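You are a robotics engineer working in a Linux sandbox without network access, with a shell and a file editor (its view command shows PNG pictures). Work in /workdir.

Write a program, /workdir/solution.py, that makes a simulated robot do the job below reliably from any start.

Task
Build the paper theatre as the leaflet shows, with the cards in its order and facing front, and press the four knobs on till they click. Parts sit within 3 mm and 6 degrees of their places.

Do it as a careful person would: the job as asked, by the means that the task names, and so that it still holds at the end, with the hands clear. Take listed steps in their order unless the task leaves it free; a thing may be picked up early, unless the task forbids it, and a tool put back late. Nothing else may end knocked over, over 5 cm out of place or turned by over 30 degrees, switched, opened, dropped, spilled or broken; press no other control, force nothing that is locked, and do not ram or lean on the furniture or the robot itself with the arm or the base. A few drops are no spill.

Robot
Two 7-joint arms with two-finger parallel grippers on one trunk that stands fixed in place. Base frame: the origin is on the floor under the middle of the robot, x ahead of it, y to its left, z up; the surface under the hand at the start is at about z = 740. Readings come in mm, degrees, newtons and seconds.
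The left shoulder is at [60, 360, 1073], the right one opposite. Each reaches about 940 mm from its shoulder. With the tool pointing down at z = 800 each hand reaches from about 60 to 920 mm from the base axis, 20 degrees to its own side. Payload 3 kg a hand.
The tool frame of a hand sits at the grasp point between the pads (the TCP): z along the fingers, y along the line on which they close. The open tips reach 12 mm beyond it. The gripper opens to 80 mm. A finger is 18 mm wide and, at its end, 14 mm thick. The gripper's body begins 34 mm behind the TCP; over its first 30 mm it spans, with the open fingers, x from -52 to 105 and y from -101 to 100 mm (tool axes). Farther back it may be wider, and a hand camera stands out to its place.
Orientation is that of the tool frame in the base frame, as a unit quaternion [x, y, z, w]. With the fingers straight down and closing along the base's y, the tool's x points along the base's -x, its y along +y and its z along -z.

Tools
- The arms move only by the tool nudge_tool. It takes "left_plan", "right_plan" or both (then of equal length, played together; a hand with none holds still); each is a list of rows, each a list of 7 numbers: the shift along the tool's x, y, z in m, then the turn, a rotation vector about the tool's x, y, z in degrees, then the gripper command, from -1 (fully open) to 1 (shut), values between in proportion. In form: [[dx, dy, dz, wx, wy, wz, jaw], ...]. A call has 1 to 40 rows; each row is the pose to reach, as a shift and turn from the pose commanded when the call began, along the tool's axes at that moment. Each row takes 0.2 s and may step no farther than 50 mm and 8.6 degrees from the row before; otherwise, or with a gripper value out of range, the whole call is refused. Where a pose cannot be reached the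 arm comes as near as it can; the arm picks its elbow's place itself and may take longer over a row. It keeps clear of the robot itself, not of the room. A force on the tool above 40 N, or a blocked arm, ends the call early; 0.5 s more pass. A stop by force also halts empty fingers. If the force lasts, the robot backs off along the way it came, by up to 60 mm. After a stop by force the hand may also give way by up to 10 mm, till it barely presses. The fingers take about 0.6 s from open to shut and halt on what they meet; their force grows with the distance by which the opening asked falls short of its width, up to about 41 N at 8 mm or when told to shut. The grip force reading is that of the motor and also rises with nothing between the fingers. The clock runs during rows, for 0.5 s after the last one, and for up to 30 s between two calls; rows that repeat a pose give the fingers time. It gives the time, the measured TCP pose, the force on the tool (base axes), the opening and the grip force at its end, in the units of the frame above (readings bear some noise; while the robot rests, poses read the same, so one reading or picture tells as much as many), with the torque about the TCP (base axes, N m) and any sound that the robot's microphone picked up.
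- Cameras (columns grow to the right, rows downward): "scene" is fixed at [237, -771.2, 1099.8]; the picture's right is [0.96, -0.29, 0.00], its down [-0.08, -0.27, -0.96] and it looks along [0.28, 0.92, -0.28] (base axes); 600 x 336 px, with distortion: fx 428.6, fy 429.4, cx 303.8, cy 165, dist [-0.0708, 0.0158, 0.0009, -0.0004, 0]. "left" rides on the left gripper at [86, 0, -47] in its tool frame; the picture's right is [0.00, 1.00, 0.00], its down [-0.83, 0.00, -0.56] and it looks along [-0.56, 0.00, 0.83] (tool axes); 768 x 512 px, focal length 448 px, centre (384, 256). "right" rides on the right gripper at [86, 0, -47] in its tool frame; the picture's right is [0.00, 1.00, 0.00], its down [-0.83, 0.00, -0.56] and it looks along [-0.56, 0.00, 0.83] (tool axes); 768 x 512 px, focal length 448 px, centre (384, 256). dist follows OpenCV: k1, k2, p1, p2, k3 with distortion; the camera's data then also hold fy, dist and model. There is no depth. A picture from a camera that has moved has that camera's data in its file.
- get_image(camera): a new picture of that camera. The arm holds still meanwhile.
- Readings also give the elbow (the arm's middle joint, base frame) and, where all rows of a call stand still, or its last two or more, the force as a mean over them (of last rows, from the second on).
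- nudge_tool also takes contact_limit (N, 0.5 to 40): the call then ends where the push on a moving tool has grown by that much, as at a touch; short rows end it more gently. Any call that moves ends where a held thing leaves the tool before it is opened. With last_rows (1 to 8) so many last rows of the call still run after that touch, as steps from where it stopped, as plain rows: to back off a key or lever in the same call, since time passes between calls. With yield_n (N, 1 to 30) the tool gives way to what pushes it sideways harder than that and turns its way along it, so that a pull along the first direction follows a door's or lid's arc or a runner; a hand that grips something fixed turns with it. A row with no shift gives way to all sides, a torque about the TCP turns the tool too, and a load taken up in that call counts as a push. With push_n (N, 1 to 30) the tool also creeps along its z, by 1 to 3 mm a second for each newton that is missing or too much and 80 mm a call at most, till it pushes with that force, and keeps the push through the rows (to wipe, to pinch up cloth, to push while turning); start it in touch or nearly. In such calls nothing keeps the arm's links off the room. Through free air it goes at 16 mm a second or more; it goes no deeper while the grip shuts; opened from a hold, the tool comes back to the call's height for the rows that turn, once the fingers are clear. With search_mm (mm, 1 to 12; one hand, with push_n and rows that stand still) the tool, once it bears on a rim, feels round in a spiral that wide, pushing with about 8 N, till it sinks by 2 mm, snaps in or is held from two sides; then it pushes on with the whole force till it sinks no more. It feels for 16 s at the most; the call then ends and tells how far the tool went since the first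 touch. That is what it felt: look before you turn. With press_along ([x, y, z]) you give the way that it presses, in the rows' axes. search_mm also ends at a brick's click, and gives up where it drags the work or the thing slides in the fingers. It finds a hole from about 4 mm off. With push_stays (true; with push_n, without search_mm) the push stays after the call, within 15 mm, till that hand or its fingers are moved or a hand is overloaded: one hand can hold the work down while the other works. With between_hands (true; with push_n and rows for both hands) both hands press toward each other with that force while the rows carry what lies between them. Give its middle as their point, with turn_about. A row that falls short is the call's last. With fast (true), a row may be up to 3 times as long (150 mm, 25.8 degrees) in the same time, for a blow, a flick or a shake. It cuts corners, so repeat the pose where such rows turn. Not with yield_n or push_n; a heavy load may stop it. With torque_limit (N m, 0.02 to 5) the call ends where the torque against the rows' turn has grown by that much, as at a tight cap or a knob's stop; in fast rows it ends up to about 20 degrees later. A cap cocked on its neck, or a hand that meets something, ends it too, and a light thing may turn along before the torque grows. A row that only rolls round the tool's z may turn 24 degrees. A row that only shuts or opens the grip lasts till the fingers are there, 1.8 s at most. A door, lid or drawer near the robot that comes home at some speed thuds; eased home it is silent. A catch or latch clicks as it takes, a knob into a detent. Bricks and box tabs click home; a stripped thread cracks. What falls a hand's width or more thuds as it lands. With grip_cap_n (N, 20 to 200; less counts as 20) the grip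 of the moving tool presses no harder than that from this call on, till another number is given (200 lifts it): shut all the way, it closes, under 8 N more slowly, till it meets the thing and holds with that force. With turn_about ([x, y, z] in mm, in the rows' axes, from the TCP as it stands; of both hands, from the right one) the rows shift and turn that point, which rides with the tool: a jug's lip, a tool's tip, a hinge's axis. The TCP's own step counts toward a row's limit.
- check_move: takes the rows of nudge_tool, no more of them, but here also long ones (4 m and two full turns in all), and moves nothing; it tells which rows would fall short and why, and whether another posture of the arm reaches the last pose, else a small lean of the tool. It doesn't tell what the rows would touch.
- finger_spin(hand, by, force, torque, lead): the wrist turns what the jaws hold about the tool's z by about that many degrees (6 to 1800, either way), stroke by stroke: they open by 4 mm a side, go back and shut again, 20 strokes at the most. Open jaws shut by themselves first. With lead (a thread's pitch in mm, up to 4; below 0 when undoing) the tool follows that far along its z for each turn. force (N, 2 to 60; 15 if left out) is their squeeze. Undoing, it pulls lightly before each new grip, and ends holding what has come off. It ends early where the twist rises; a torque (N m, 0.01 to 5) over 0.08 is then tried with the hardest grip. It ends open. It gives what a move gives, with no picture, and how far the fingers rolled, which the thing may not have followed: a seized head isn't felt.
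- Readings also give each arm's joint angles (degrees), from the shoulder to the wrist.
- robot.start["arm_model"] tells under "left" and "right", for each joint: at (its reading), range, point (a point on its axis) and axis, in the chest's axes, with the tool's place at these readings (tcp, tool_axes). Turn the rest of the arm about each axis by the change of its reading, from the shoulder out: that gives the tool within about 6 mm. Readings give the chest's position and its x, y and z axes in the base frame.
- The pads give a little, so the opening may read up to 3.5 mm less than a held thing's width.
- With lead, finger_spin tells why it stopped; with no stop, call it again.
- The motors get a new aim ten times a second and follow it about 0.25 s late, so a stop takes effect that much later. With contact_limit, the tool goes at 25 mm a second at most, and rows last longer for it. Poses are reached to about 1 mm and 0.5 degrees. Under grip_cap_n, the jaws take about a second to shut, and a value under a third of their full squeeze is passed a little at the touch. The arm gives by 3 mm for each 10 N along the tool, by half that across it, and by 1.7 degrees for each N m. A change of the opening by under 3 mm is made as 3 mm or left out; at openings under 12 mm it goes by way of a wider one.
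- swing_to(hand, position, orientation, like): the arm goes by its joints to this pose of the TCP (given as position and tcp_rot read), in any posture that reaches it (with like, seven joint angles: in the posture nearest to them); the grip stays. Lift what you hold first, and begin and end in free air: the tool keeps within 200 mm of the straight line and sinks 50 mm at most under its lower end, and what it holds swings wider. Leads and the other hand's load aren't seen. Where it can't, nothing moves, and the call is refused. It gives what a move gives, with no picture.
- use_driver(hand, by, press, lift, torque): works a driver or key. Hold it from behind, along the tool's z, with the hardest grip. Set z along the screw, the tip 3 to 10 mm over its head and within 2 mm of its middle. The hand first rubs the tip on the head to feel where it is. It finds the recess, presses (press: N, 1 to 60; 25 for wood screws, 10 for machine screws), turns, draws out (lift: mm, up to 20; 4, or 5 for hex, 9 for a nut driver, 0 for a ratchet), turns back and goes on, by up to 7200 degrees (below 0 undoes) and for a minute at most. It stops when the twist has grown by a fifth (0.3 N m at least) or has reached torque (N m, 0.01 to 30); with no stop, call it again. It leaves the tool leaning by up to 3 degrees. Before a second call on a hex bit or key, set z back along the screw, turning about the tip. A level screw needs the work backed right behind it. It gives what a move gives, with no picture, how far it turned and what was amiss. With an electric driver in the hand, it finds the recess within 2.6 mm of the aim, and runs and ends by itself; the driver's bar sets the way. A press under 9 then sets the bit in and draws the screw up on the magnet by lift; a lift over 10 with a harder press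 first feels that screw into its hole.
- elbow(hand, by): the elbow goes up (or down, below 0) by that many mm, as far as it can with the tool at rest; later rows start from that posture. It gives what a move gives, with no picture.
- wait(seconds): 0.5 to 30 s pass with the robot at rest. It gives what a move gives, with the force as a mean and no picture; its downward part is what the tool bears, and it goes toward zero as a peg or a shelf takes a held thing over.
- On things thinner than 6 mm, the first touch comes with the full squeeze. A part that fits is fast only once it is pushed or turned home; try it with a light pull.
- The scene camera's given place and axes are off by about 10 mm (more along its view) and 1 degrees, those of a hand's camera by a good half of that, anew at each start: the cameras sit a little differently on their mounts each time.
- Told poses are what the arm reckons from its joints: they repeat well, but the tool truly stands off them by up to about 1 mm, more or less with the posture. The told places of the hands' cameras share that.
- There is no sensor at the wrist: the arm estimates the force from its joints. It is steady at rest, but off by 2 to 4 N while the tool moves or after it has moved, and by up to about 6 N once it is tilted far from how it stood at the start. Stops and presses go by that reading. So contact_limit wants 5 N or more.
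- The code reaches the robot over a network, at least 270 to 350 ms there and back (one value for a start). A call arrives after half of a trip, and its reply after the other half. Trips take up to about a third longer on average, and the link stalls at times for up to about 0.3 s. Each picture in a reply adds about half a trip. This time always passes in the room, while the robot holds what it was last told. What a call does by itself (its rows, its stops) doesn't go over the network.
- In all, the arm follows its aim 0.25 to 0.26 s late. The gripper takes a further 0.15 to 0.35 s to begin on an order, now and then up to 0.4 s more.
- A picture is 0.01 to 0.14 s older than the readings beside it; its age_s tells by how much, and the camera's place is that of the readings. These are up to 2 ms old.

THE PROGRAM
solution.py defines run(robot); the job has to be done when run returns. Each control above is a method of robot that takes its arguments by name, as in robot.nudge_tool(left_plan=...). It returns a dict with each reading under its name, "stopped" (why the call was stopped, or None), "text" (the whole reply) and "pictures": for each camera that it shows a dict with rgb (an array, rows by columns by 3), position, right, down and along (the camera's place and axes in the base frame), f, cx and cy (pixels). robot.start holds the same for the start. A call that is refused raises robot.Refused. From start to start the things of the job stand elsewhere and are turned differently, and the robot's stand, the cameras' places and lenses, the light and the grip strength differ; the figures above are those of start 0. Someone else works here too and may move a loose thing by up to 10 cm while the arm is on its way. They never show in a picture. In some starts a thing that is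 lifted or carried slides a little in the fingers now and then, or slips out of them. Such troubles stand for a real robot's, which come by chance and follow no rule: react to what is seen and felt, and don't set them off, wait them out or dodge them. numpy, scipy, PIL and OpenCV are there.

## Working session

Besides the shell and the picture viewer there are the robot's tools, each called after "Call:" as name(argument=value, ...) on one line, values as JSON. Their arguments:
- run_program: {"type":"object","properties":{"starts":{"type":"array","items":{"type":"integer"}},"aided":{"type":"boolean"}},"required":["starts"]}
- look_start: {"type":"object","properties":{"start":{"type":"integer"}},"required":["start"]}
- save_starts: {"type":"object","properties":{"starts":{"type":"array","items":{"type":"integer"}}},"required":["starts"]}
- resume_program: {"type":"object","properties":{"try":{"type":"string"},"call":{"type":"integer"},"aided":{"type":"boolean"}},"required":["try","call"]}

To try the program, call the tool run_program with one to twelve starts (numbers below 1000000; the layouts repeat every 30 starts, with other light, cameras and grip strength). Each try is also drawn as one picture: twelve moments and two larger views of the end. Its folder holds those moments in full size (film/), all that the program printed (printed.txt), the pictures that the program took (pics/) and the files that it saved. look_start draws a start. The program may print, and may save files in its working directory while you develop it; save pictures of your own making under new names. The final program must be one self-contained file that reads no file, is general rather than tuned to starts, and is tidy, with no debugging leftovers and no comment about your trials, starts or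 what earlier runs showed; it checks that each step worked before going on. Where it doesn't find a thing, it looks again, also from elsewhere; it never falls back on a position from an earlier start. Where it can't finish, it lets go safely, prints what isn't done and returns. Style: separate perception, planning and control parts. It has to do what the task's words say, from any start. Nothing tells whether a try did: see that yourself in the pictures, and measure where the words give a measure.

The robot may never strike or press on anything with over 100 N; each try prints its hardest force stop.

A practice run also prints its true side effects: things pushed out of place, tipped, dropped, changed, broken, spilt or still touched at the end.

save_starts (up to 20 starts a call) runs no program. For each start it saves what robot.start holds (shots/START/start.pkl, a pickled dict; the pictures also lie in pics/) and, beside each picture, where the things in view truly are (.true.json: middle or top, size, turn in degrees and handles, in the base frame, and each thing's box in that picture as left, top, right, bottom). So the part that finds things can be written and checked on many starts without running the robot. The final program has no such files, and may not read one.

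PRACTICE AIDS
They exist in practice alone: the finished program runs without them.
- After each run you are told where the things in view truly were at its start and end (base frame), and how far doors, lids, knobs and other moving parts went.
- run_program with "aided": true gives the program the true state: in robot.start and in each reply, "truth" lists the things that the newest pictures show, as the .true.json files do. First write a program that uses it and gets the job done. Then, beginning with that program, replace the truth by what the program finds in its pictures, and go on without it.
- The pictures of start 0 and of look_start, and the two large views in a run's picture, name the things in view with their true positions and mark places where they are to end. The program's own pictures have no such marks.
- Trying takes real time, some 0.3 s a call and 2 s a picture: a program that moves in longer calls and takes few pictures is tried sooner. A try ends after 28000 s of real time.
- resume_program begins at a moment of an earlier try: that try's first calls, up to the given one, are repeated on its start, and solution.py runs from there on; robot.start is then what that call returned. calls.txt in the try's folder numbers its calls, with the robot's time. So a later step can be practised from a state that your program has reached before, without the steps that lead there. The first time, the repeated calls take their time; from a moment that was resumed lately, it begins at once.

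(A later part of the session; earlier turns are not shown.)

```bash
cd /workdir; cat src/30_perception.py
```

```text
# ======================================================================================================================
# Perception
# ======================================================================================================================

# How far a pose may be off before a fit: x, y, z and the turns about them.
ON_TABLE = (10, 10, 1, 0.1, 0.1, 5)
ANY_POSE = (20, 20, 20, 5, 5, 5)
SWELLING = 0.5                      # pixels

WORKSPACE = (620, 0), (370, 540)    # middle and half size of the part of the table where things are looked for


def pierce(origin, rays, normals, distances):
    """Which of the rays, each as long as it is given, run into a convex solid."""
    speed = normals @ rays.T
    crossing = (distances - 0.1 - normals @ origin)[:, None] / np.where(speed == 0, 1e-12, speed)
    return np.where(speed < 0, crossing, 0).max(axis=0, initial=0) < np.where(speed >= 0, crossing, 1).min(axis=0, initial=1)


def hidden_from(camera, points, things):
    """Which of the points lie behind or inside one of the things."""
    hidden = np.zeros(len(points), bool)
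    for thing in things:
        back = inverse(thing.pose)
        origin = apply(back, camera)
        rays = apply(back, points) - origin
        doubtful = ~hidden & pierce(origin, rays, *thing.shape.hull)
        if doubtful.any():
            hidden[doubtful] = np.any([pierce(origin, rays[doubtful], *solid) for solid in thing.shape.solids], axis=0)
    return hidden


class Eye:
    """A hand camera: where it is said to sit on the hand, and the correction from there to where it truly sits."""

    MOUNT = pose((86, 0, -47.2), (0, -34.2, 0)) @ upright(0, 0, 0, 90)

    def __init__(self):
        self.correction = np.eye(4)

    def calibrate(self, sightings):
        """Finds the correction under which a thing, seen from several sides, stands at one place on the table.

        A sighting is the told pose of the camera and the pose of the thing in the camera.
        Returns the thing's latest place, or None where too few of the sightings agree.
        """
        def misfits(values):
            correction, place = pose(values[:3], values[3:6]), anchor @ pose(values[6:9], values[9:])
            return np.array([offset(place, told @ correction @ seen) for told, seen in kept]) * (1, 1, 1, 4, 4, 4)

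        def cost(values):
            return np.append(misfits(values) / 0.3, values / (9, 9, 9, 1, 1, 1, 99, 99, 0.3, 0.1, 0.1, 99))

        kept = list(sightings)
        while len(kept) >= (4 if len(kept) == len(sightings) else 6):
            anchor = levelled(kept[-1][0] @ kept[-1][1], TABLE)
            values = least_squares(cost, np.zeros(12), loss="soft_l1").x
            log("calibrating", values[:6], length(misfits(values)))  # DEV
            if length(misfits(values)).max() < 2:
                self.correction = pose(values[:3], values[3:6])
                return levelled(sightings[-1][0] @ self.correction @ sightings[-1][1], TABLE)
            kept.pop(length(misfits(values)).argmax())
        return None


class View:
    """A picture of a hand camera, with the pose and the opening of that hand."""

    def __init__(self, picture, eye, opening):
        self.told = np.eye(4)
        axes = np.array([picture["right"], picture["down"], picture["along"]]).T
        self.told[:3, :3] = Rotation.from_matrix(axes).as_matrix()
        self.told[:3, 3] = picture["position"]
        self.eye = eye
        self.hand = self.told @ inverse(Eye.MOUNT)
        self.focal = picture["f"]
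        self.centre = np.array([picture["cx"], picture["cy"]]) - 0.5
        self.rgb = cv2.GaussianBlur(np.asarray(picture["rgb"], np.float32), (0, 0), 0.7)
        self.size = np.array(self.rgb.shape[1::-1])
        self.grain = float(np.median(length(np.diff(self.rgb[::4], axis=1))))
        self.grey = self._table_colour()
        self.fingers = Thing("fingers", Shape(), self.hand)
        for box in hand_boxes(opening)[-6:]:
            self.fingers.shape.box(*(box + [[-1, 1], [-0.1, 0.1], [0, 1]]))

    def _table_colour(self):
        colours = self.rgb[::8, ::8].reshape(-1, 3)
        colours = colours[colours.max(axis=1) > np.percentile(colours.max(axis=1), 30) - 1]
        saturation = np.ptp(colours, axis=1) / (colours.max(axis=1) + 1)
        greenish = colours[:, 1] - (colours[:, 0] + colours[:, 2]) / 2 > 0.05 * colours[:, 1]
        saturation = saturation + 0.2 * greenish
        return np.median(colours[saturation <= max(0.22, np.percentile(saturation, 3))], axis=0) + 1

    @property
    def pose(self):
        return self.told @ self.eye.correction

    def project(self, points):
        local = apply(inverse(self.pose), points)
        return local[..., :2] / np.maximum(local[..., 2:], 1e-3) * self.focal + self.centre

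    def shows(self, points, things):
        """Which of the points are in the picture and not hidden by the fingers or the things."""
        pixels = self.project(points)
        seen = np.all((pixels > 4) & (pixels < self.size - 5), axis=1)
        seen[seen] = ~hidden_from(self.pose[:3, 3], points[seen], [self.fingers, *things])
        return seen

    def sample(self, pixels, interpolation=cv2.INTER_LINEAR):
        pixels = np.clip(pixels, -100, 3000).astype(np.float32)
        return cv2.remap(self.rgb, pixels[..., 0], pixels[..., 1], interpolation, borderMode=cv2.BORDER_REPLICATE)

    def colours(self, points):
        """The colours at these points, relative to the grey of the table."""
        return self.sample(self.project(points)[None])[0] / self.grey

    def edges_near(self, pixels, normals, polarity, radius):
        """For each pixel, the offsets along its normal and the strengths (0 to 1) of the likeliest edges near it."""
        steps = np.arange(-radius - 1, radius + 1.01, 0.5)
        line = pixels[:, None] + steps[:, None] * normals[:, None]
        along = normals[:, None, ::-1] * (1, -1)
        profile = sum(self.sample(line + k * along, cv2.INTER_CUBIC) for k in (-1.5, 0, 1.5)) / 3
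        change = profile[:, 2:] - profile[:, :-2]
        slope = length(change) * (change.sum(axis=2) * polarity[:, None] <= 0)
        before, middle, after = slope[:, :-2], slope[:, 1:-1], slope[:, 2:]
        places = steps[2:-2] + 0.25 * (before - after) / np.minimum(before - 2 * middle + after, -1e-6)
        excess = np.maximum(middle - 2.0 - 1.5 * self.grain, 0) * ((middle >= before) & (middle > after))
        strength = excess / (excess + 8.0)
        best = np.argsort(-strength, axis=1)[:, :4]
        return np.take_along_axis(places, best, 1).clip(-99, 99), np.take_along_axis(strength, best, 1)


class Trace:
    """Points on those edges of a thing that a view should show."""

    def __init__(self, view, thing, world):
        self.view, self.thing = view, thing
        edges = np.array(thing.shape.edges + self._rod_outlines(), float)
        ends = view.project(apply(thing.pose, edges[:, :2]))
        counts = np.clip(length(ends[:, 1] - ends[:, 0]) / 5, 1, 40).astype(int)
        edge = np.repeat(np.arange(len(edges)), counts)
        share = np.concatenate([(np.arange(count) + 0.8) / (count + 0.6) for count in counts])
        points = edges[edge, 0] + share[:, None] * (edges[edge, 1] - edges[edge, 0])
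        seen = view.shows(apply(thing.pose, points), world)
        self.edge, self.points = edge[seen], points[seen]
        along = unit(edges[:, 1] - edges[:, 0])[self.edge]
        self.pixels = self.now()
        self.normals = unit(self.now(0.01 * along) - self.pixels)[:, ::-1] * (1, -1)
        self.polarity = np.sign(((self.now(0.01 * edges[self.edge, 2]) - self.pixels) * self.normals).sum(axis=1))
        self.weights = self._line_weights()
        behind, ahead = self._flanks(along)
        self.outward = 1.0 * behind - ahead
        self.weights[behind & ahead & (self.polarity == 0)] *= 0.35     # creases are often faint
        self.places = self.strengths = np.zeros((0, 4))

    def _line_weights(self):
        """Many points on one line of the picture tell little more than a few, even if they belong to different edges."""
        _, first, edge = np.unique(self.edge, return_index=True, return_inverse=True)
        normals = self.normals[first]
        gaps = normals @ self.pixels.T - (normals * self.pixels[first]).sum(axis=1)[:, None]
        counts = ((abs(gaps) < 1.5) & (abs(normals @ self.normals.T) > 0.995)).sum(axis=1).clip(1)[edge]
        return np.minimum(np.minimum(1, 2 / np.sqrt(counts)), 13 / counts)

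    def _flanks(self, along):
        """Which points have the thing itself next to them in the picture, against their normals and along them."""
        camera = apply(inverse(self.thing.pose), self.view.pose[:3, 3])
        rays = self.points - camera
        aside = 0.4 * unit(np.cross(along, rays))
        return [np.any([pierce(camera, 3 * (rays + side * aside), *solid) for solid in self.thing.shape.solids], axis=0)
                for side in SIGNS]

    def _rod_outlines(self):
        camera = apply(inverse(self.thing.pose), self.view.pose[:3, 3])[:2]
        lines = []
        for x, y, radius, low, high in self.thing.shape.rods:
            ray = np.array([x, y]) - camera
            sine = min(1.0, radius / length(ray))
            for side in SIGNS:
                point = (x, y) + radius * (side * np.sqrt(1 - sine ** 2) * unit(ray)[::-1] * (1, -1) - sine * unit(ray))
                lines.append(((*point, low), (*point, high), (0, 0, 0)))
        return lines

    def now(self, shift=0.0):
        return self.view.project(apply(self.thing.pose, self.points + shift))

    def search(self, radius):
        if len(self.points):
            self.places, self.strengths = self.view.edges_near(self.pixels, self.normals, self.polarity, radius)
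        return self

    def errors(self, scale):
        """Distance of each point from the edge that suits it best, and the trust in that match."""
        gaps = self.places - ((self.now() - self.pixels) * self.normals).sum(axis=1)[:, None]
        trust = self.strengths / (1 + (gaps / scale) ** 2) ** 2
        best = (np.arange(len(gaps)), trust.argmax(axis=1))
        return gaps[best], trust[best]

    def slopes(self, mover):
        """How the points move across their edges when the thing itself, or one that carries it, moves."""
        if not mover.carries(self.thing):
            return np.zeros((len(self.points), 6))
        points = apply(self.thing.pose, self.points)
        local = apply(inverse(self.view.pose), points)
        pull = np.column_stack([self.normals, -(self.normals * local[:, :2]).sum(axis=1) / local[:, 2]])
        pull = (pull * self.view.focal / local[:, 2:]) @ self.view.pose[:3, :3].T @ mover.pose[:3, :3]
        return np.hstack([pull, np.radians(np.cross(apply(inverse(mover.pose), points), pull))])

    def tally(self):
        """How much of the expected edges the picture has, and how much is expected."""
        found = (np.clip(1.5 - np.abs(self.places), 0, 1) * (self.strengths > 0.1)).max(axis=1)
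        return np.array([found @ self.weights, self.weights.sum()])


def tally(view, world, things):
    return sum((Trace(view, thing, world).search(2.5).tally() for thing in things), np.zeros(2))


def support(view, world, carrier):
    """The share of the expected edges of a thing, and of all that it carries, which the view has."""
    found, expected = tally(view, world, filter(carrier.carries, world))
    return float(found / (expected + 2))


def fit(view, world, slack, radius=6.0, traced=None):
    """Moves the things in slack, within their slack, so that they and what they carry lie on the view's edges.

    Blur makes a thing look a little fatter or thinner than it is. That swelling is fitted along, and then dropped.
    """
    things = list(slack)
    traced = traced or [thing for thing in world if any(mover.carries(thing) for mover in things)]
    anchors = [thing.local for thing in things]
    stiffness = 1 / np.concatenate([slack[thing] for thing in things] + [[SWELLING] * len(traced)]) ** 2
    for reach in (radius, max(radius / 2, 2.5), 2.5):
        traces = [Trace(view, thing, world).search(reach) for thing in traced]
        slopes = np.vstack([np.hstack([trace.slopes(thing) for thing in things]) for trace in traces])
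        slopes = np.hstack([slopes, block_diag(*[trace.outward[:, None] for trace in traces])])
        for scale in reach * np.array([1.0, 0.8, 0.6, 0.45, 0.35]):
            errors, trust = np.hstack([trace.errors(scale) for trace in traces])
            weights = 4 * trust * np.concatenate([trace.weights for trace in traces])
            drift = np.concatenate([offset(anchor, thing.local) for anchor, thing in zip(anchors, things)])
            drift = np.pad(drift, (0, len(traced)))
            step = np.linalg.solve((slopes.T * weights) @ slopes + np.diag(stiffness),
                                   slopes.T @ (weights * errors) - stiffness * drift)
            for thing, change in zip(things, step[:-len(traced)].reshape(-1, 6)):
                thing.local = thing.local @ pose(change[:3], change[3:])


def best_fit(view, world, thing, guesses, slack, radius=5.0, enough=1.0):
    """Fits the thing from each guess, till one has enough support, and leaves it at the best. Returns its support."""
    best, most = thing.local, -1.0
    for guess in guesses:
        thing.local = guess
        fit(view, world, {thing: slack}, radius)
        share = support(view, world, thing)
        if share > most + 0.01:
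            best, most = thing.local, share
        if most >= enough:
            break
    thing.local = best
    return most


def tones(colours):
    """How much the colours (relative to the table) look like light wood, dark wood, the bare table and paper."""
    red, green, blue = np.moveaxis(colours, -1, 0)
    wood = np.clip(((red - blue) / (red + blue + 0.02) - 0.06) / 0.1, 0, 1) * (red > 0.95 * green)
    light = np.clip((green - 0.55) / 0.2, 0, 1)
    bare = np.clip((0.28 - np.ptp(colours, axis=-1) / (colours.max(axis=-1) + 0.02)) / 0.1, 0, 1)
    return {"light": wood * light, "dark": wood * (1 - light), "bare": bare, "paper": np.log(colours.min(axis=-1) + 0.3)}


def top_maps(views, xs, ys, height):
    """Edge directions and tones on a level plane, merged from the views."""
    grid = np.stack(np.broadcast_arrays(xs[:, None], ys[None, :], height), axis=-1)
    sums, cover = {}, 0.0
    for view in views:
        seen = view.shows(grid[::4, ::4].reshape(-1, 3), []).reshape(grid[::4, ::4].shape[:2])
        seen = cv2.resize(cv2.erode(seen.astype(np.float32), np.ones((3, 3))), grid.shape[1::-1])
        weight = seen * unit(view.pose[:3, 3] - grid)[..., 2].astype(np.float32) ** 6
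        colours = cv2.GaussianBlur(view.sample(view.project(grid)) / view.grey, (0, 0), 0.7)
        dx, dy = np.gradient(np.sqrt(colours), axis=(0, 1))
        xx, yy, xy = (cv2.GaussianBlur(part.sum(axis=2), (0, 0), 0.7) for part in (dx * dx, dy * dy, dx * dy))
        maps = {"cos": (xx - yy) / (xx + yy + 0.002), "sin": 2 * xy / (xx + yy + 0.002), **tones(colours)}
        for name, values in maps.items():
            sums[name] = sums.get(name, 0.0) + weight * values
        cover = cover + weight
    return {name: (values / (cover + 1e-3)).astype(np.float32) for name, values in sums.items()}


def top_features(family, from_view=None):
    """Clues to a stand with its parts, seen from above: x, y, height, kind of clue, direction and weight."""
    base = family[0]
    low, high = base.shape.bounds
    edges, patches = [], []
    for thing in family:
        local = inverse(base.pose) @ thing.pose
        for start, end in apply(local, [edge[:2] for edge in thing.shape.edges]):
            count = int(length(end - start) / 8)
            if abs(end[2] - start[2]) < 2 and count:
                angle = np.arctan2(*(end - start)[1::-1])
                edges += [(*point, "edge", angle) for point in np.linspace(start, end, 2 * count + 1)[1::2]]
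        patches += [(*apply(local, point), thing.shape.tone, 0) for point in thing.shape.patches]
    border = Shape()
    border.rectangle(0, 0, base.shape.patches[0][2], high[0] + 12, high[1] + 12)
    around = [(*point, "bare", 0) for start, end, _ in border.edges for point in np.linspace(start, end, 8)[1:]]
    features = []
    for group, weight in ((edges, 1.0), (patches, 0.7), (around, 0.4)):
        if from_view is not None:
            seen = ~hidden_from(from_view.pose[:3, 3], apply(base.pose, [clue[:3] for clue in group]), family)
            group = list(itertools.compress(group, seen))
        else:
            group = [clue for clue in group if abs(clue[2] - around[0][2]) < 1]
        features += [(*clue, weight / len(group)) for clue in group]
    return features


def sweep(views, features, middle, span, yaws, count, cell=2.0):
    """The best few different poses on the table, within span of middle, at which the views show the features."""
    margin = int(max(np.hypot(*clue[:2]) for clue in features) / cell) + 2
    xs, ys = (centre + cell * np.arange(-int(half / cell) - margin, int(half / cell) + margin + 1)
              for centre, half in zip(middle, span))
    levels = {level: top_maps(views, xs, ys, TABLE + level) for level in {2 * round(clue[2] / 2) for clue in features}}
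    size = (len(xs) - 2 * margin, len(ys) - 2 * margin)
    peaks = []
    for yaw in yaws:
        turn = upright(0, 0, 0, yaw)[:2, :2]
        score = np.zeros(size, np.float32)
        for x, y, z, kind, angle, weight in features:
            i, j = margin + np.round(turn @ (x, y) / cell).astype(int)
            double = 2 * (angle + np.radians(yaw))
            for name, factor in ({"cos": -np.cos(double), "sin": -np.sin(double)} if kind == "edge" else {kind: 1}).items():
                cv2.scaleAdd(levels[2 * round(z / 2)][name][i:i + size[0], j:j + size[1]], weight * factor, score, score)
        for _ in range(3):
            i, j = np.unravel_index(score.argmax(), size)
            peaks.append((float(score[i, j]), upright(xs[margin + i], ys[margin + j], TABLE, yaw)))
            score[max(i - 5, 0):i + 6, max(j - 5, 0):j + 6] = -9
    chosen = []
    for score, place in sorted(peaks, key=lambda peak: -peak[0]):
        if len(chosen) < count and all(length(offset(other, place)) > 10 for _, other in chosen):
            chosen.append((score, place))
    return chosen
```

```bash
cd /workdir; cat src/40_scene.py
```

```text
Match = collections.namedtuple("Match", "merit share pose")


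def best_match(matches):
    """The best of the matches, where the earlier ones win a near tie."""
    return functools.reduce(lambda best, match: match if match.merit > best.merit + 0.5 else best, matches)


class Scene:
    """All that is known about the things on the table and in the hands."""

    BASES = ("stage", "roof", *STANDS)
    PLAY = {"figure": (0.15, 0.15, 0.1, 1.0, 0.05, 0.6), "wall": (0.15, 0.15, 0.1, 1.0, 0.05, 0.1),
            "card": (0.4, 0.2, 0.1, 1.0, 0.05, 0.15), "knob": (0.3, 0.3, 0.5, 0.5, 0.5, 0.1),
            "roof": (0.4, 0.4, 0.3, 0.1, 0.1, 0.3)}
    LEANS = {"card": (-2, 2, 0, -3.6, 3.6, -1, 1), "wall": (WALL_LEAN, 0, WALL_LEAN / 2)}
    HELD = (0.7, 0.35, 0.7, 0.4, 0.3, 0.04)
    SURE = 0.78                     # a thing is surely at a place where this share of its edges shows

    def __init__(self):
        self.things = []
        self.leaflet = None
        self.field = None           # corners of the part of the table that the kit takes up

    def __getitem__(self, name):
        return next(thing for thing in self.things if thing.name == name)

    def missing(self):
        return [kind for kind in self.BASES if all(thing.kind != kind for thing in self.things)]

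    def bases(self):
        return [thing for thing in self.things if thing.parent is None]

    def parts_of(self, base):
        return [thing for thing in self.things if thing.parent is base]

    def sight_stage(self, view):
        """The stage's pose in a camera that is not calibrated yet, or None where the view does not show it well."""
        stage = stocked("stage")[0]
        known = "stage" not in self.missing()
        for fresh in (False, True)[not known:]:
            places = [place for _, place in sweep([view], top_features([stage]), *WORKSPACE, range(0, 360, 3), 3)] \
                if fresh else [self["stage"].pose]
            guesses = [pose(nearer * unit(view.pose[:3, 3] - place[:3, 3]) + (x, y, 0)) @ place
                       for x, y in ((0, 0), (7, 0), (-7, 0), (0, 7), (0, -7))[:1 if fresh else 5]
                       for nearer in (0, -10, 10, -20, 20) for place in places]
            if best_fit(view, [stage], stage, guesses, ANY_POSE, 10, enough=0.88) >= 0.85:
                if not known:
                    self.things.append(stage)
                seen = inverse(view.pose) @ stage.pose
                whole = tally(view, [stage], [stage])[1] > 110
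                self["stage"].local = levelled(stage.pose, TABLE)
                return seen if whole else None
        return None

    def discover(self, kind, views):
        """Looks all over the table for a thing that is not known yet."""
        def trials():
            for _, place in sweep(views, top_features(family), *WORKSPACE, range(-180, 0, 3), 8):
                family[0].local = place
                worth = [Trace(view, family[0], self.things).weights.sum() * unit(view.pose[:3, 3] - place[:3, 3])[2] ** 0.5
                         for view in views]
                yield from [(views[index], place) for index in np.argsort(worth)[:-3:-1]]

        family = stocked(kind)
        self.things += family
        if not self._settle(family[0], trials(), 0.66):
            self.forget(family[0])

    def stake_out(self, views):
        """Notes where the kit stands, and finds the leaflet behind the stage by its long edge on the table."""
        for base in self.bases():
            base.seat = base.pose
        corners = np.vstack([base.footprint(base.pose, 12) for base in self.bases()])
        self.field = corners.min(axis=0), corners.max(axis=0)
        clues = (("edge", 0, 1.0), ("paper", 6, 1.0), ("paper", -6, -1.0), ("bare", -8, 0.5), ("bare", -20, 0.5))
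        features = [(x, y, 0, kind, 0, weight) for x in range(-200, 201, 10) for kind, y, weight in clues]
        place = sweep(views, features, self["stage"].pose[:2, 3] + (190, 0), (100, 200), np.arange(-105, -75, 0.5), 1)[0][1]
        self.leaflet = Thing("leaflet", leaflet_shape(), place)
        log("KIT", {b.name[:5]: (*b.pose[:2, 3].round(1).tolist(), round(yaw_of(b.pose), 1)) for b in self.bases() + [self.leaflet]})  # DEV

    def forget(self, base):
        self.things = [thing for thing in self.things if not base.carries(thing)]

    def _agreement(self, view, base):
        """The share of the expected edges of a thing and its parts that the view has. Those of the thing count more."""
        found, expected = 3 * tally(view, self.things, [base]) + tally(view, self.things, self.parts_of(base))
        return found / (expected + 6)

    def _align(self, view, base):
        """Fits a thing from near its place: first by what is firm about it, then by the parts that may lean."""
        family = [base] + self.parts_of(base)
        firm = [thing for thing in family if thing.kind not in self.LEANS]
        fit(view, self.things, {base: ON_TABLE}, 10, traced=firm)
        found, expected = tally(view, self.things, firm)
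        if found < 0.55 * expected - 2:
            return 0.0
        for part in family[1:]:
            self.focus(view, part)
        fit(view, self.things, {base: ON_TABLE}, 4)
        return self._agreement(view, base)

    def _settle(self, base, trials, least=0.62):
        """Aligns a thing from one place after another, and keeps the best result. Tells whether any is good enough."""
        family = [base] + self.parts_of(base)
        best = before = [thing.local for thing in family]
        for view, place in trials:
            if all(length(place[:2, 3] - other.pose[:2, 3]) > 40 for other in self.bases() if other is not base):
                for thing, local in zip(family, [place] + before[1:]):
                    thing.local = local
                share = self._align(view, base)
                log("   try", base.name, place[:2, 3], round(yaw_of(place)), round(share, 2), level=2)  # DEV
                if share > least:
                    best, least = [thing.local for thing in family], share
                if least > self.SURE:
                    break
        for thing, local in zip(family, best):
            thing.local = local
        return best is not before

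    def follow(self, view, base):
        """Brings a thing on the table up to date with a view. Tells whether the view shows it."""
        def trials():
            yield view, known
            features = top_features([base] + self.parts_of(base), view)
            for _, place in sweep([view], features, known[:2, 3], (130, 130), yaw_of(known) + np.arange(-36, 37, 2), 6):
                yield view, place

        known = base.local = levelled(base.local, TABLE)
        fit(view, self.things, {base: ON_TABLE}, 8)
        share = self._agreement(view, base)
        log("   follow", base.name, round(share, 2), offset(known, base.local), level=1)  # DEV
        if share > self.SURE or self._settle(base, trials(), max(0.62, share + 0.02)) or share > 0.62:
            log("      then", round(self._agreement(view, base), 2), offset(known, base.local), level=1 + (share > self.SURE))  # DEV
            return True
        base.local = known
        return False

    def strays(self, view, but):
        """The things on the table that the view should show well, but does not show at their places."""
        tallies = {base: tally(view, self.things, [base]) for base in self.bases() if base is not but}
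        log("   others", {b.name: (t[0] / (t[1] + 1e-9) * np.array([1, 0]) + (0, t[1])).round(2).tolist() for b, t in tallies.items() if t[1] > 25 and t[0] < 0.6 * t[1]}, level=2)  # DEV
        return [base for base, (found, expected) in tallies.items() if found < 0.5 * expected - 15]

    def focus(self, view, part):
        """Fits a part closely in the place where it stands, whichever way it leans. Returns its support."""
        if Trace(view, part, self.things).weights.sum() < 5:
            return 0.0
        guesses = [part.local] + [part.seat @ pose(turn=(lean, 0, 0)) for lean in self.LEANS.get(part.kind, (0,))]
        return best_fit(view, self.things, part, guesses, 2 * np.array(self.PLAY[part.kind]), 4, enough=0.85)

    def walls(self):
        return [part for part in self.parts_of(self["stage"]) if part.kind == "wall"]

    def gauge_walls(self, view):
        """Finds how the walls on the stage lean."""
        shares = [self.focus(view, wall) for wall in self.walls()]
        log("   walls", np.array(shares), [offset(w.seat, w.local)[3].round(1) for w in self.walls()])  # DEV
        fit(view, self.things, {self["stage"]: ON_TABLE}, 4)

    def find_in_hand(self, view, pads):
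        """Fits a held part closely. It may lean between the fingers, or have slid. Tells whether the view shows it."""
        def settle(guess, slack=self.HELD, radius=6):
            pads.local = guess
            fit(view, self.things, {pads: slack}, radius)
            found, expected = tally(view, self.things, [part])
            return Match(found - 0.5 * expected, found / (expected + 2), pads.local)

        def closely(seat):
            leans = (0, -0.7, 0.7, -1.4, 1.4) if part.kind in self.LEANS else (0,)
            return best_match(settle(seat @ pose(turn=(lean, 0, 0))) for lean in leans)

        part = self.parts_of(pads)[0]
        held = closely(pads.seat)
        down = unit(-view.hand[2, :3] * (1, 0, 1))
        turns = (0, -4, 4, -9, 9, -15, 15) if held.share < 0.55 and part.kind not in ("figure", "knob") else (0,)
        seat = best_match(settle(pose(slip * down) @ pads.seat @ pose(turn=(0, turn, 0)), (2, 0.35, 2, 0.4, len(turns) / 2, 0.04), 10)
                          for slip in range(0, 25, 3) for turn in turns).pose
        slid = closely(seat)
        log("   in hand", np.array(held[:2]), offset(pose(), held.pose), "| alt", np.array(slid[:2]), offset(pads.seat, seat)[[0, 2, 4]])  # DEV
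        if length(offset(held.pose, slid.pose)) > 1.5 and slid.merit > max(held.merit, 0) * 1.15 + 2.5:
            log("   SLID", part.name, offset(pads.seat, seat))  # DEV
            held, pads.seat = slid, seat
        pads.local = held.pose
        return held.share > 0.4

    def name_parts(self, view, stand):
        """Tells the cards or the figures apart by the colours of their faces. Returns whether all look as they should."""
        parts = self.parts_of(stand)
        palette, rows, half = PAINT[parts[0].kind]
        colours = []
        for part in parts:
            self.focus(view, part)
            face = half * np.sign(apply(inverse(part.pose), view.pose[:3, 3])[1])
            for xs, z in rows:
                points = apply(part.pose, [(side * x, face, z) for x in xs for side in SIGNS])
                seen = view.shows(points, self.things)
                if not seen.any():
                    return False
                colours.append(np.median(view.colours(points)[seen], axis=0))
        wanted = unit(np.reshape(list(palette.values()), (1, len(parts), -1, 3)))
        misfit = length(unit(colours).reshape(len(parts), 1, -1, 3) - wanted).mean(axis=2)
        match = linear_sum_assignment(misfit)
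        log("   colours", (100 * unit(colours)).round().astype(int).tolist(), misfit[match], level=1)  # DEV
        for part, index in zip(parts, match[1]):
            part.name = list(palette)[index]
            if part.kind == "figure":
                part.shape = figure_shape(FIGURE_PROFILES[part.name])
        return misfit[match].max() < 0.3

    def vacate(self, part):
        """A part leaves its stand, whose empty slot shows from now on."""
        stand = STANDS.get(part.parent and part.parent.kind)
        if stand and stand.slot:
            part.parent.shape.rectangle(*part.seat[:2, 3], stand.size[2], *stand.slot, hole=True)

    def obstacles(self, *left_out):
        return np.vstack([apply(thing.pose, thing.shape.cloud)
                          for thing in self.things + [self.leaflet] if thing not in left_out])

    def has_room(self, base, place):
        """Whether a thing could stand at this place without touching the others."""
        corners = base.footprint(place, 4)
        field = np.minimum(self.field[0], base.footprint(base.pose, 6).min(axis=0)), \
            np.maximum(self.field[1], base.footprint(base.pose, 6).max(axis=0))
        return np.all((corners >= field[0]) & (corners <= field[1])) and not any(
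            cv2.intersectConvexConvex(corners, other.footprint(other.pose, 4))[0] > 0
            for other in self.bases() + [self.leaflet] if other is not base)

    @contextlib.contextmanager
    def supposing(self, base, place):
        before, base.local = base.local, place
        yield
        base.local = before

    def headroom(self):
        """The height above which the hands and their loads pass over everything on the table."""
        standing = [thing for thing in self.things if thing.parent is None or thing.parent in self.things]
        tops = [apply(thing.pose, thing.shape.corners)[:, 2].max() for thing in standing]
        return max(tops + [TABLE + POST_TOP]) + 20
```

```bash
cd /workdir; cat src/50_planning.py src/55_planner.py src/56_room.py
```

```text
# ======================================================================================================================
# Planning
# ======================================================================================================================

DOWN = np.diag([-1.0, 1.0, -1.0, 1.0])      # fingers down, the camera on the robot's side


def hand_pose(x, y, z, yaw=0.0, pitch=0.0):
    """The hand with its fingers down. With a pitch above zero, its camera looks more steeply down."""
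    return upright(x, y, z, yaw) @ pose(turn=(0, pitch, 0)) @ DOWN


def looking_at(point, distance, yaw, pitch=0.0):
    """The pose of a hand whose camera has the point in the middle of the picture's free part."""
    return hand_pose(*point, yaw, pitch) @ pose(-Eye.MOUNT[:3, 3] - distance * unit((-0.47, 0, 0.88)))


class Reach:
    """What one arm can reach, from the robot's own model of it."""

    def __init__(self, side, start):
        model = start["arm_model"][side]
        points = np.array(model["point"])
        axis = np.array(model["tool_axes"][2])
        to_tool = np.array(model["tcp"]) - points[5]
        self.shoulder = np.array(start["chest position"]) + points[0]
        self.full_length = length(points[3] - points[1]) + length(points[5] - points[3])
        self.tool_length = to_tool @ axis
        self.wrist_offset = length(to_tool - self.tool_length * axis)
        self.sign = 1 if side == "left" else -1
        self.roll_middle = np.mean(model["range"][6])
        self.roll_range = np.ptp(model["range"][6]) / 2

    def spare_length(self, hands):
        """How much farther the arm could stretch at these poses."""
        ray = ((self.shoulder - hands[..., None, :3, 3]) @ hands[..., :3, :3])[..., 0, :]
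        return self.full_length - np.hypot(ray[..., 2] + self.tool_length, length(ray[..., :2]) - self.wrist_offset)

    def turns(self, hands):
        """The hand's yaw, counted the way the wrist can turn, and the wrist's roll from the middle of its range."""
        yaw = np.degrees(np.arctan2(-hands[..., 1, 0] - hands[..., 0, 1], hands[..., 1, 1] - hands[..., 0, 0]))
        bearing = np.degrees(np.arctan2(hands[..., 1, 3] - self.shoulder[1], hands[..., 0, 3] - self.shoulder[0]))
        roll = wrap(self.sign * (yaw - bearing) - self.roll_middle)
        return bearing + self.sign * (roll + self.roll_middle), roll

    def strain(self, hands):
        """Zero for a comfortable pose, and 1 or more for one that is out of reach."""
        spare_roll = self.roll_range - abs(self.turns(hands)[1])
        return np.maximum((45 - self.spare_length(hands)) / 41, (60 - spare_roll) / 42).clip(0) ** 2

    def split(self, hand):
        """The hand's yaw, and its lean as a rotation vector."""
        yaw = self.turns(hand)[0]
        return yaw, offset(np.eye(4), hand @ DOWN @ upright(0, 0, 0, -yaw))[3:]

    def path(self, start, end, step, turn_step):
        """Poses on the straight way from start to end, with the wrist turning the way round that it can."""
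        (yaw0, lean0), (yaw1, lean1) = self.split(start), self.split(end)
        shift = end[:3, 3] - start[:3, 3]
        count = int(max(length(shift) / step, np.hypot(yaw1 - yaw0, length(lean1 - lean0)) / turn_step)) + 1
        shares = np.arange(1, count + 1) / count
        if length(shift) / count > 15 or abs(yaw1 - yaw0) / count > 4:
            shares = np.append(shares - 0.5 / count, 1)
        return [pose(start[:3, 3] + share * shift, lean0 + share * (lean1 - lean0))
                @ upright(0, 0, 0, yaw0 + share * (yaw1 - yaw0)) @ DOWN for share in shares]


# How each kind of thing is handled: its width in the fingers, their opening around it, the grasp point in the thing,
# the shifts and tilts within its plane that a grasp may have, and how far above its seat it enters and is let go.
Handling = collections.namedtuple("Handling", "width opening point shifts tilts entry release")
HANDLING = {"figure": Handling(4.0, 22, (0, 0, 26), (0,), (0, -9, 9, -16, 16), TAB, 0),
            "wall": Handling(13.0, 32, (0, -2.5, 100), (0, -20, 20), (0, -8, 8, -16, 16), FOOT, 0),
            "card": Handling(2.0, 18, (0, 0, 100), (0, -25, 25), (0, -8, 8, -16, 16), WALL_TOP - FLOOR, 15),
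            "roof": Handling(14.0, 36, (0, 0, 25), (0,), (0, -8, 8, -16, 16), POST_TOP - WALL_TOP, 0),
            "knob": Handling(16.5, 32, (0, 0, 15), (0,), (0,), POST_TOP - ROOF_TOP, 0),
            "post": Handling(5.0, 24, (0, 0, 0), (0,), (0,), 0, 0)}
IMPOSSIBLE = 10.0                   # the cost of each hand pose that is out of reach or has no room
FACING = ((90, -3), (60, -3), (120, -3))
ASKANCE = ((10, 15), (50, 15), (130, 15), (170, 15))
Transfer = collections.namedtuple("Transfer", "cost side part grasp seat")


def building_steps():
    """The steps of the leaflet. Each lists its parts: a name and the poses on the stage that are right for it."""
    steps = [[(name, [upright(x, y, FLOOR - TAB, yaw) for yaw in (0, 180)]) for name, (x, y) in zip(FIGURE_COLOURS, SLOTS)],
             [("wall", [upright(side * WALL_X, BOX_MIDDLE, FLOOR - FOOT, -90 * side)]) for side in SIGNS]]
    steps += [[(name, [upright(0, BOX_MIDDLE + y, FLOOR)])] for name, y in zip(CARD_COLOURS, GROOVES)]
    steps += [[("roof", [upright(0, BOX_MIDDLE, WALL_TOP, yaw) for yaw in (0, 180)])]]
    return steps + [[("knob", [upright(x, y, ROOF_TOP, yaw) for yaw in range(0, 360, 30)]) for x, y in POSTS]]


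def open_steps(scene):
    """What is left to do of the leaflet's steps."""
    taken = [part.seat[:3, 3] for part in scene.parts_of(scene["stage"])]
    steps = [[(name, seats) for name, seats in step if all(length(seats[0][:3, 3] - place) > 1 for place in taken)]
             for step in building_steps()]
    return [step for step in steps if step]


@functools.cache
def grasps(kind):
    """The ways to hold a thing: their costs, and the tool's poses in the thing's frame."""
    way = HANDLING[kind]
    choices = list(itertools.product(way.shifts, way.tilts, range(0, 360, 90 if kind in ("knob", "post") else 180)))
    return (np.array([(shift / 50) ** 2 + (tilt / 30) ** 2 for shift, tilt, _ in choices]),
            np.array([pose(np.add(way.point, (shift, 0, 0)), (0, tilt, 0)) @ upright(0, 0, 0, yaw) @ DOWN
                      for shift, tilt, yaw in choices]))


def reach_cost(reach, hands):
    """How hard it is for an arm to come down to these poses."""
    strain = np.maximum(reach.strain(hands), reach.strain(raised(hands, 140)))
    return strain + IMPOSSIBLE * (strain >= 1) + 0.1 * (reach.turns(hands)[1] / 150) ** 2


def crowding(hand, opening, points):
    """How near the hand comes to the points on its way down to a pose: from 1 on it is too near."""
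    boxes = hand_boxes(opening)
    boxes[:, 2, 0] = -260
    local = apply(inverse(hand), points)
    local = local[(length(local[:, :2]) < 125) & (local[:, 2] < 18), None]
    gaps = length(np.maximum(0, np.maximum(boxes[..., 0] - local, local - boxes[..., 1]))).min(axis=0, initial=99)
    body_gap, finger_gap = gaps[:-6].min(), gaps[-6:].min()
    return max(0.0, (16 - body_gap) / 11, (3 - finger_gap) / 2) ** 2


def room_cost(hand, opening, points):
    cost = crowding(hand, opening, points)
    return cost + IMPOSSIBLE * (cost >= 1)


def viewpoints(scene, reach, base, distance, sides):
    """The hand poses from which an arm's camera can look at a thing from the given sides (its yaw and the pitch)."""
    hands = [looking_at(base.pose[:3, 3] + (0, 0, 45), distance, yaw_of(base.pose) + sign * yaw, pitch)
             for yaw, pitch in sides for sign in SIGNS]
    leaflet = scene.obstacles(*scene.things)
    return [hand for hand in hands if reach.strain(hand) < 0.4 and hand[0, 3] > 300 and not crowding(hand, 80, leaflet)]


def transfers(scene, reaches, name, seats):
    """For each loose part of that name and each arm: the costs, by reach alone, of all seats and grasps."""
    stage = scene["stage"]
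    for part in scene.things:
        if part.name == name and part.parent is not stage:
            costs, hands = grasps(part.kind)
            at_seats = stage.pose @ np.array(seats)[:, None] @ hands
            for side, reach in reaches.items():
                yield part, side, costs + reach_cost(reach, part.pose @ hands) + reach_cost(reach, at_seats)


def plan_transfer(scene, reaches, step):
    """The easiest way to bring one of a step's parts to its seat."""
    options = [Transfer(cost, side, part, grasps(part.kind)[1][grasp], seats[seat]) for name, seats in step
               for part, side, costs in transfers(scene, reaches, name, seats)
               for (seat, grasp), cost in np.ndenumerate(costs)]
    obstacles = functools.cache(scene.obstacles)
    best = options[0]._replace(cost=np.inf)
    for option in sorted(options, key=lambda option: option.cost):
        cost, _, part, grasp, seat = option
        way = HANDLING[part.kind]
        for hand in (grasp, part.pose @ grasp, raised(scene["stage"].pose @ seat @ grasp, way.release)):
            if cost < best.cost:
                cost += room_cost(hand, way.opening, part.shape.cloud if hand is grasp else obstacles(part))
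        if cost < best.cost:
            best = option._replace(cost=cost)
    return best


Slide = collections.namedtuple("Slide", "cost side part grasp way")
FRICTION_RADIUS = 105.0             # of the stage on the table: it tells how the stage turns when a post is pulled


def free_spot(scene, reach, part, grasp):
    """The place on the table where a part that is held by this grasp is best set down."""
    def cost(place):
        hand = place @ grasp
        return (2 * IMPOSSIBLE * (not scene.has_room(part, place)) + reach_cost(reach, hand)
                + room_cost(hand, HANDLING[part.kind].opening, obstacles))

    obstacles = scene.obstacles(part)
    xs, ys = (np.arange(low, high, 25) for low, high in zip(*scene.field))
    return min((upright(x, y, TABLE, yaw) for x in xs for y in ys for yaw in range(0, 360, 90)), key=cost)


def slides(scene, base):
    """Ways along which a thing can be slid over the table: its poses, and what it may be held by for that."""
    shares = np.linspace(0, 1, 6)
    pulls = [distance * upright(0, 0, 0, bearing)[:3, 0] for distance in (22, 43, 70, 100) for bearing in range(0, 360, 30)]
    kinds = ("wall", "roof") if base.kind == "stage" else ("wall", "card", "figure")
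    handles = [part for part in scene.parts_of(base) if part.kind in kinds]
    for pull, turn in itertools.product([np.zeros(3)] + pulls, (0, -14, 14, -26, 26)) if handles else []:
        yield [pose(share * pull) @ base.pose @ upright(0, 0, 0, share * turn) for share in shares], handles
    for (x, y), pull in itertools.product(POSTS, pulls) if base.kind == "stage" else []:
        way = [base.pose]
        for share in np.diff(shares):
            post = apply(way[-1], (x, y, 0))
            lever = post - way[-1][:3, 3]
            turn = np.degrees(np.cross(lever, share * pull)[2] / (lever @ lever + FRICTION_RADIUS ** 2))
            way.append(pose(post + share * pull, (0, 0, turn)) @ pose(-post) @ way[-1])
        yield way, [Thing("post", post_tip_shape(depth), upright(x, y, POST_TOP - depth), base) for depth in (18, 3)]


def slide_cost(scene, base, way):
    """What speaks against sliding a thing along a way: things in the way, and ending far from where it stood."""
    if not all(scene.has_room(base, place) for place in way[2:]):
        return np.inf
    moved, away = (length(offset(start, way[-1]).reshape(2, 3)) / (45, 27) for start in (way[0], base.seat))
    return 0.6 + 0.15 * moved.sum() + (away.max() > 1) * (0.5 if base.kind == "stage" else 5)


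def outlook(scene, reaches, steps):
    """How hard these steps will be, by reach alone."""
    costs = [min(costs.min() for _, _, costs in transfers(scene, reaches, *job)) for step in steps for job in step]
    return 0.25 * np.minimum(costs, 3 + np.array(costs) / 20).sum()


def best_handle(scene, reaches, way, handles):
    """The easiest way to hold a thing while it slides along a way."""
    best = Slide(IMPOSSIBLE, None, None, None, way)
    for part, (side, reach) in itertools.product(handles, reaches.items()):
        costs, hands = grasps(part.kind)
        opening, base = HANDLING[part.kind].opening, part.parent
        for cost, grasp in zip(costs + reach_cost(reach, np.array(way)[:, None] @ part.local @ hands).max(axis=0), hands):
            if cost < best.cost:
                cost += room_cost(part.pose @ grasp, opening, scene.obstacles(part))
                cost += room_cost(way[-1] @ part.local @ grasp, opening, scene.obstacles(base, *scene.parts_of(base)))
            if cost < best.cost - 0.05:
                best = Slide(cost, side, part, grasp, way)
    return best


def plan_slide(scene, reaches, steps, transfer):
    """A slide of the stage or of a stand that makes an awkward transfer easier, or None."""
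    options = []
    for base in filter(None, (scene["stage"], transfer.part.parent)):
        for way, handles in list(slides(scene, base)):
            cost = slide_cost(scene, base, way)
            if cost < np.inf:
                with scene.supposing(base, way[-1]):
                    cost += outlook(scene, reaches, steps)
                    least = min(costs.min() for job in steps[0] for _, _, costs in transfers(scene, reaches, *job))
                options.append((cost + least, cost, base, way, handles))
    best, lowest = None, transfer.cost + outlook(scene, reaches, steps)
    for bound, cost, base, way, handles in sorted(options, key=lambda option: option[0]):
        if bound >= lowest:
            break
        with scene.supposing(base, way[-1]):
            cost += plan_transfer(scene, reaches, steps[0]).cost
        slide = best_handle(scene, reaches, way, handles if cost < lowest else [])
        if slide.part is not None and cost + slide.cost / 2 < lowest:
            best, lowest = slide, cost + slide.cost / 2
    return best
```

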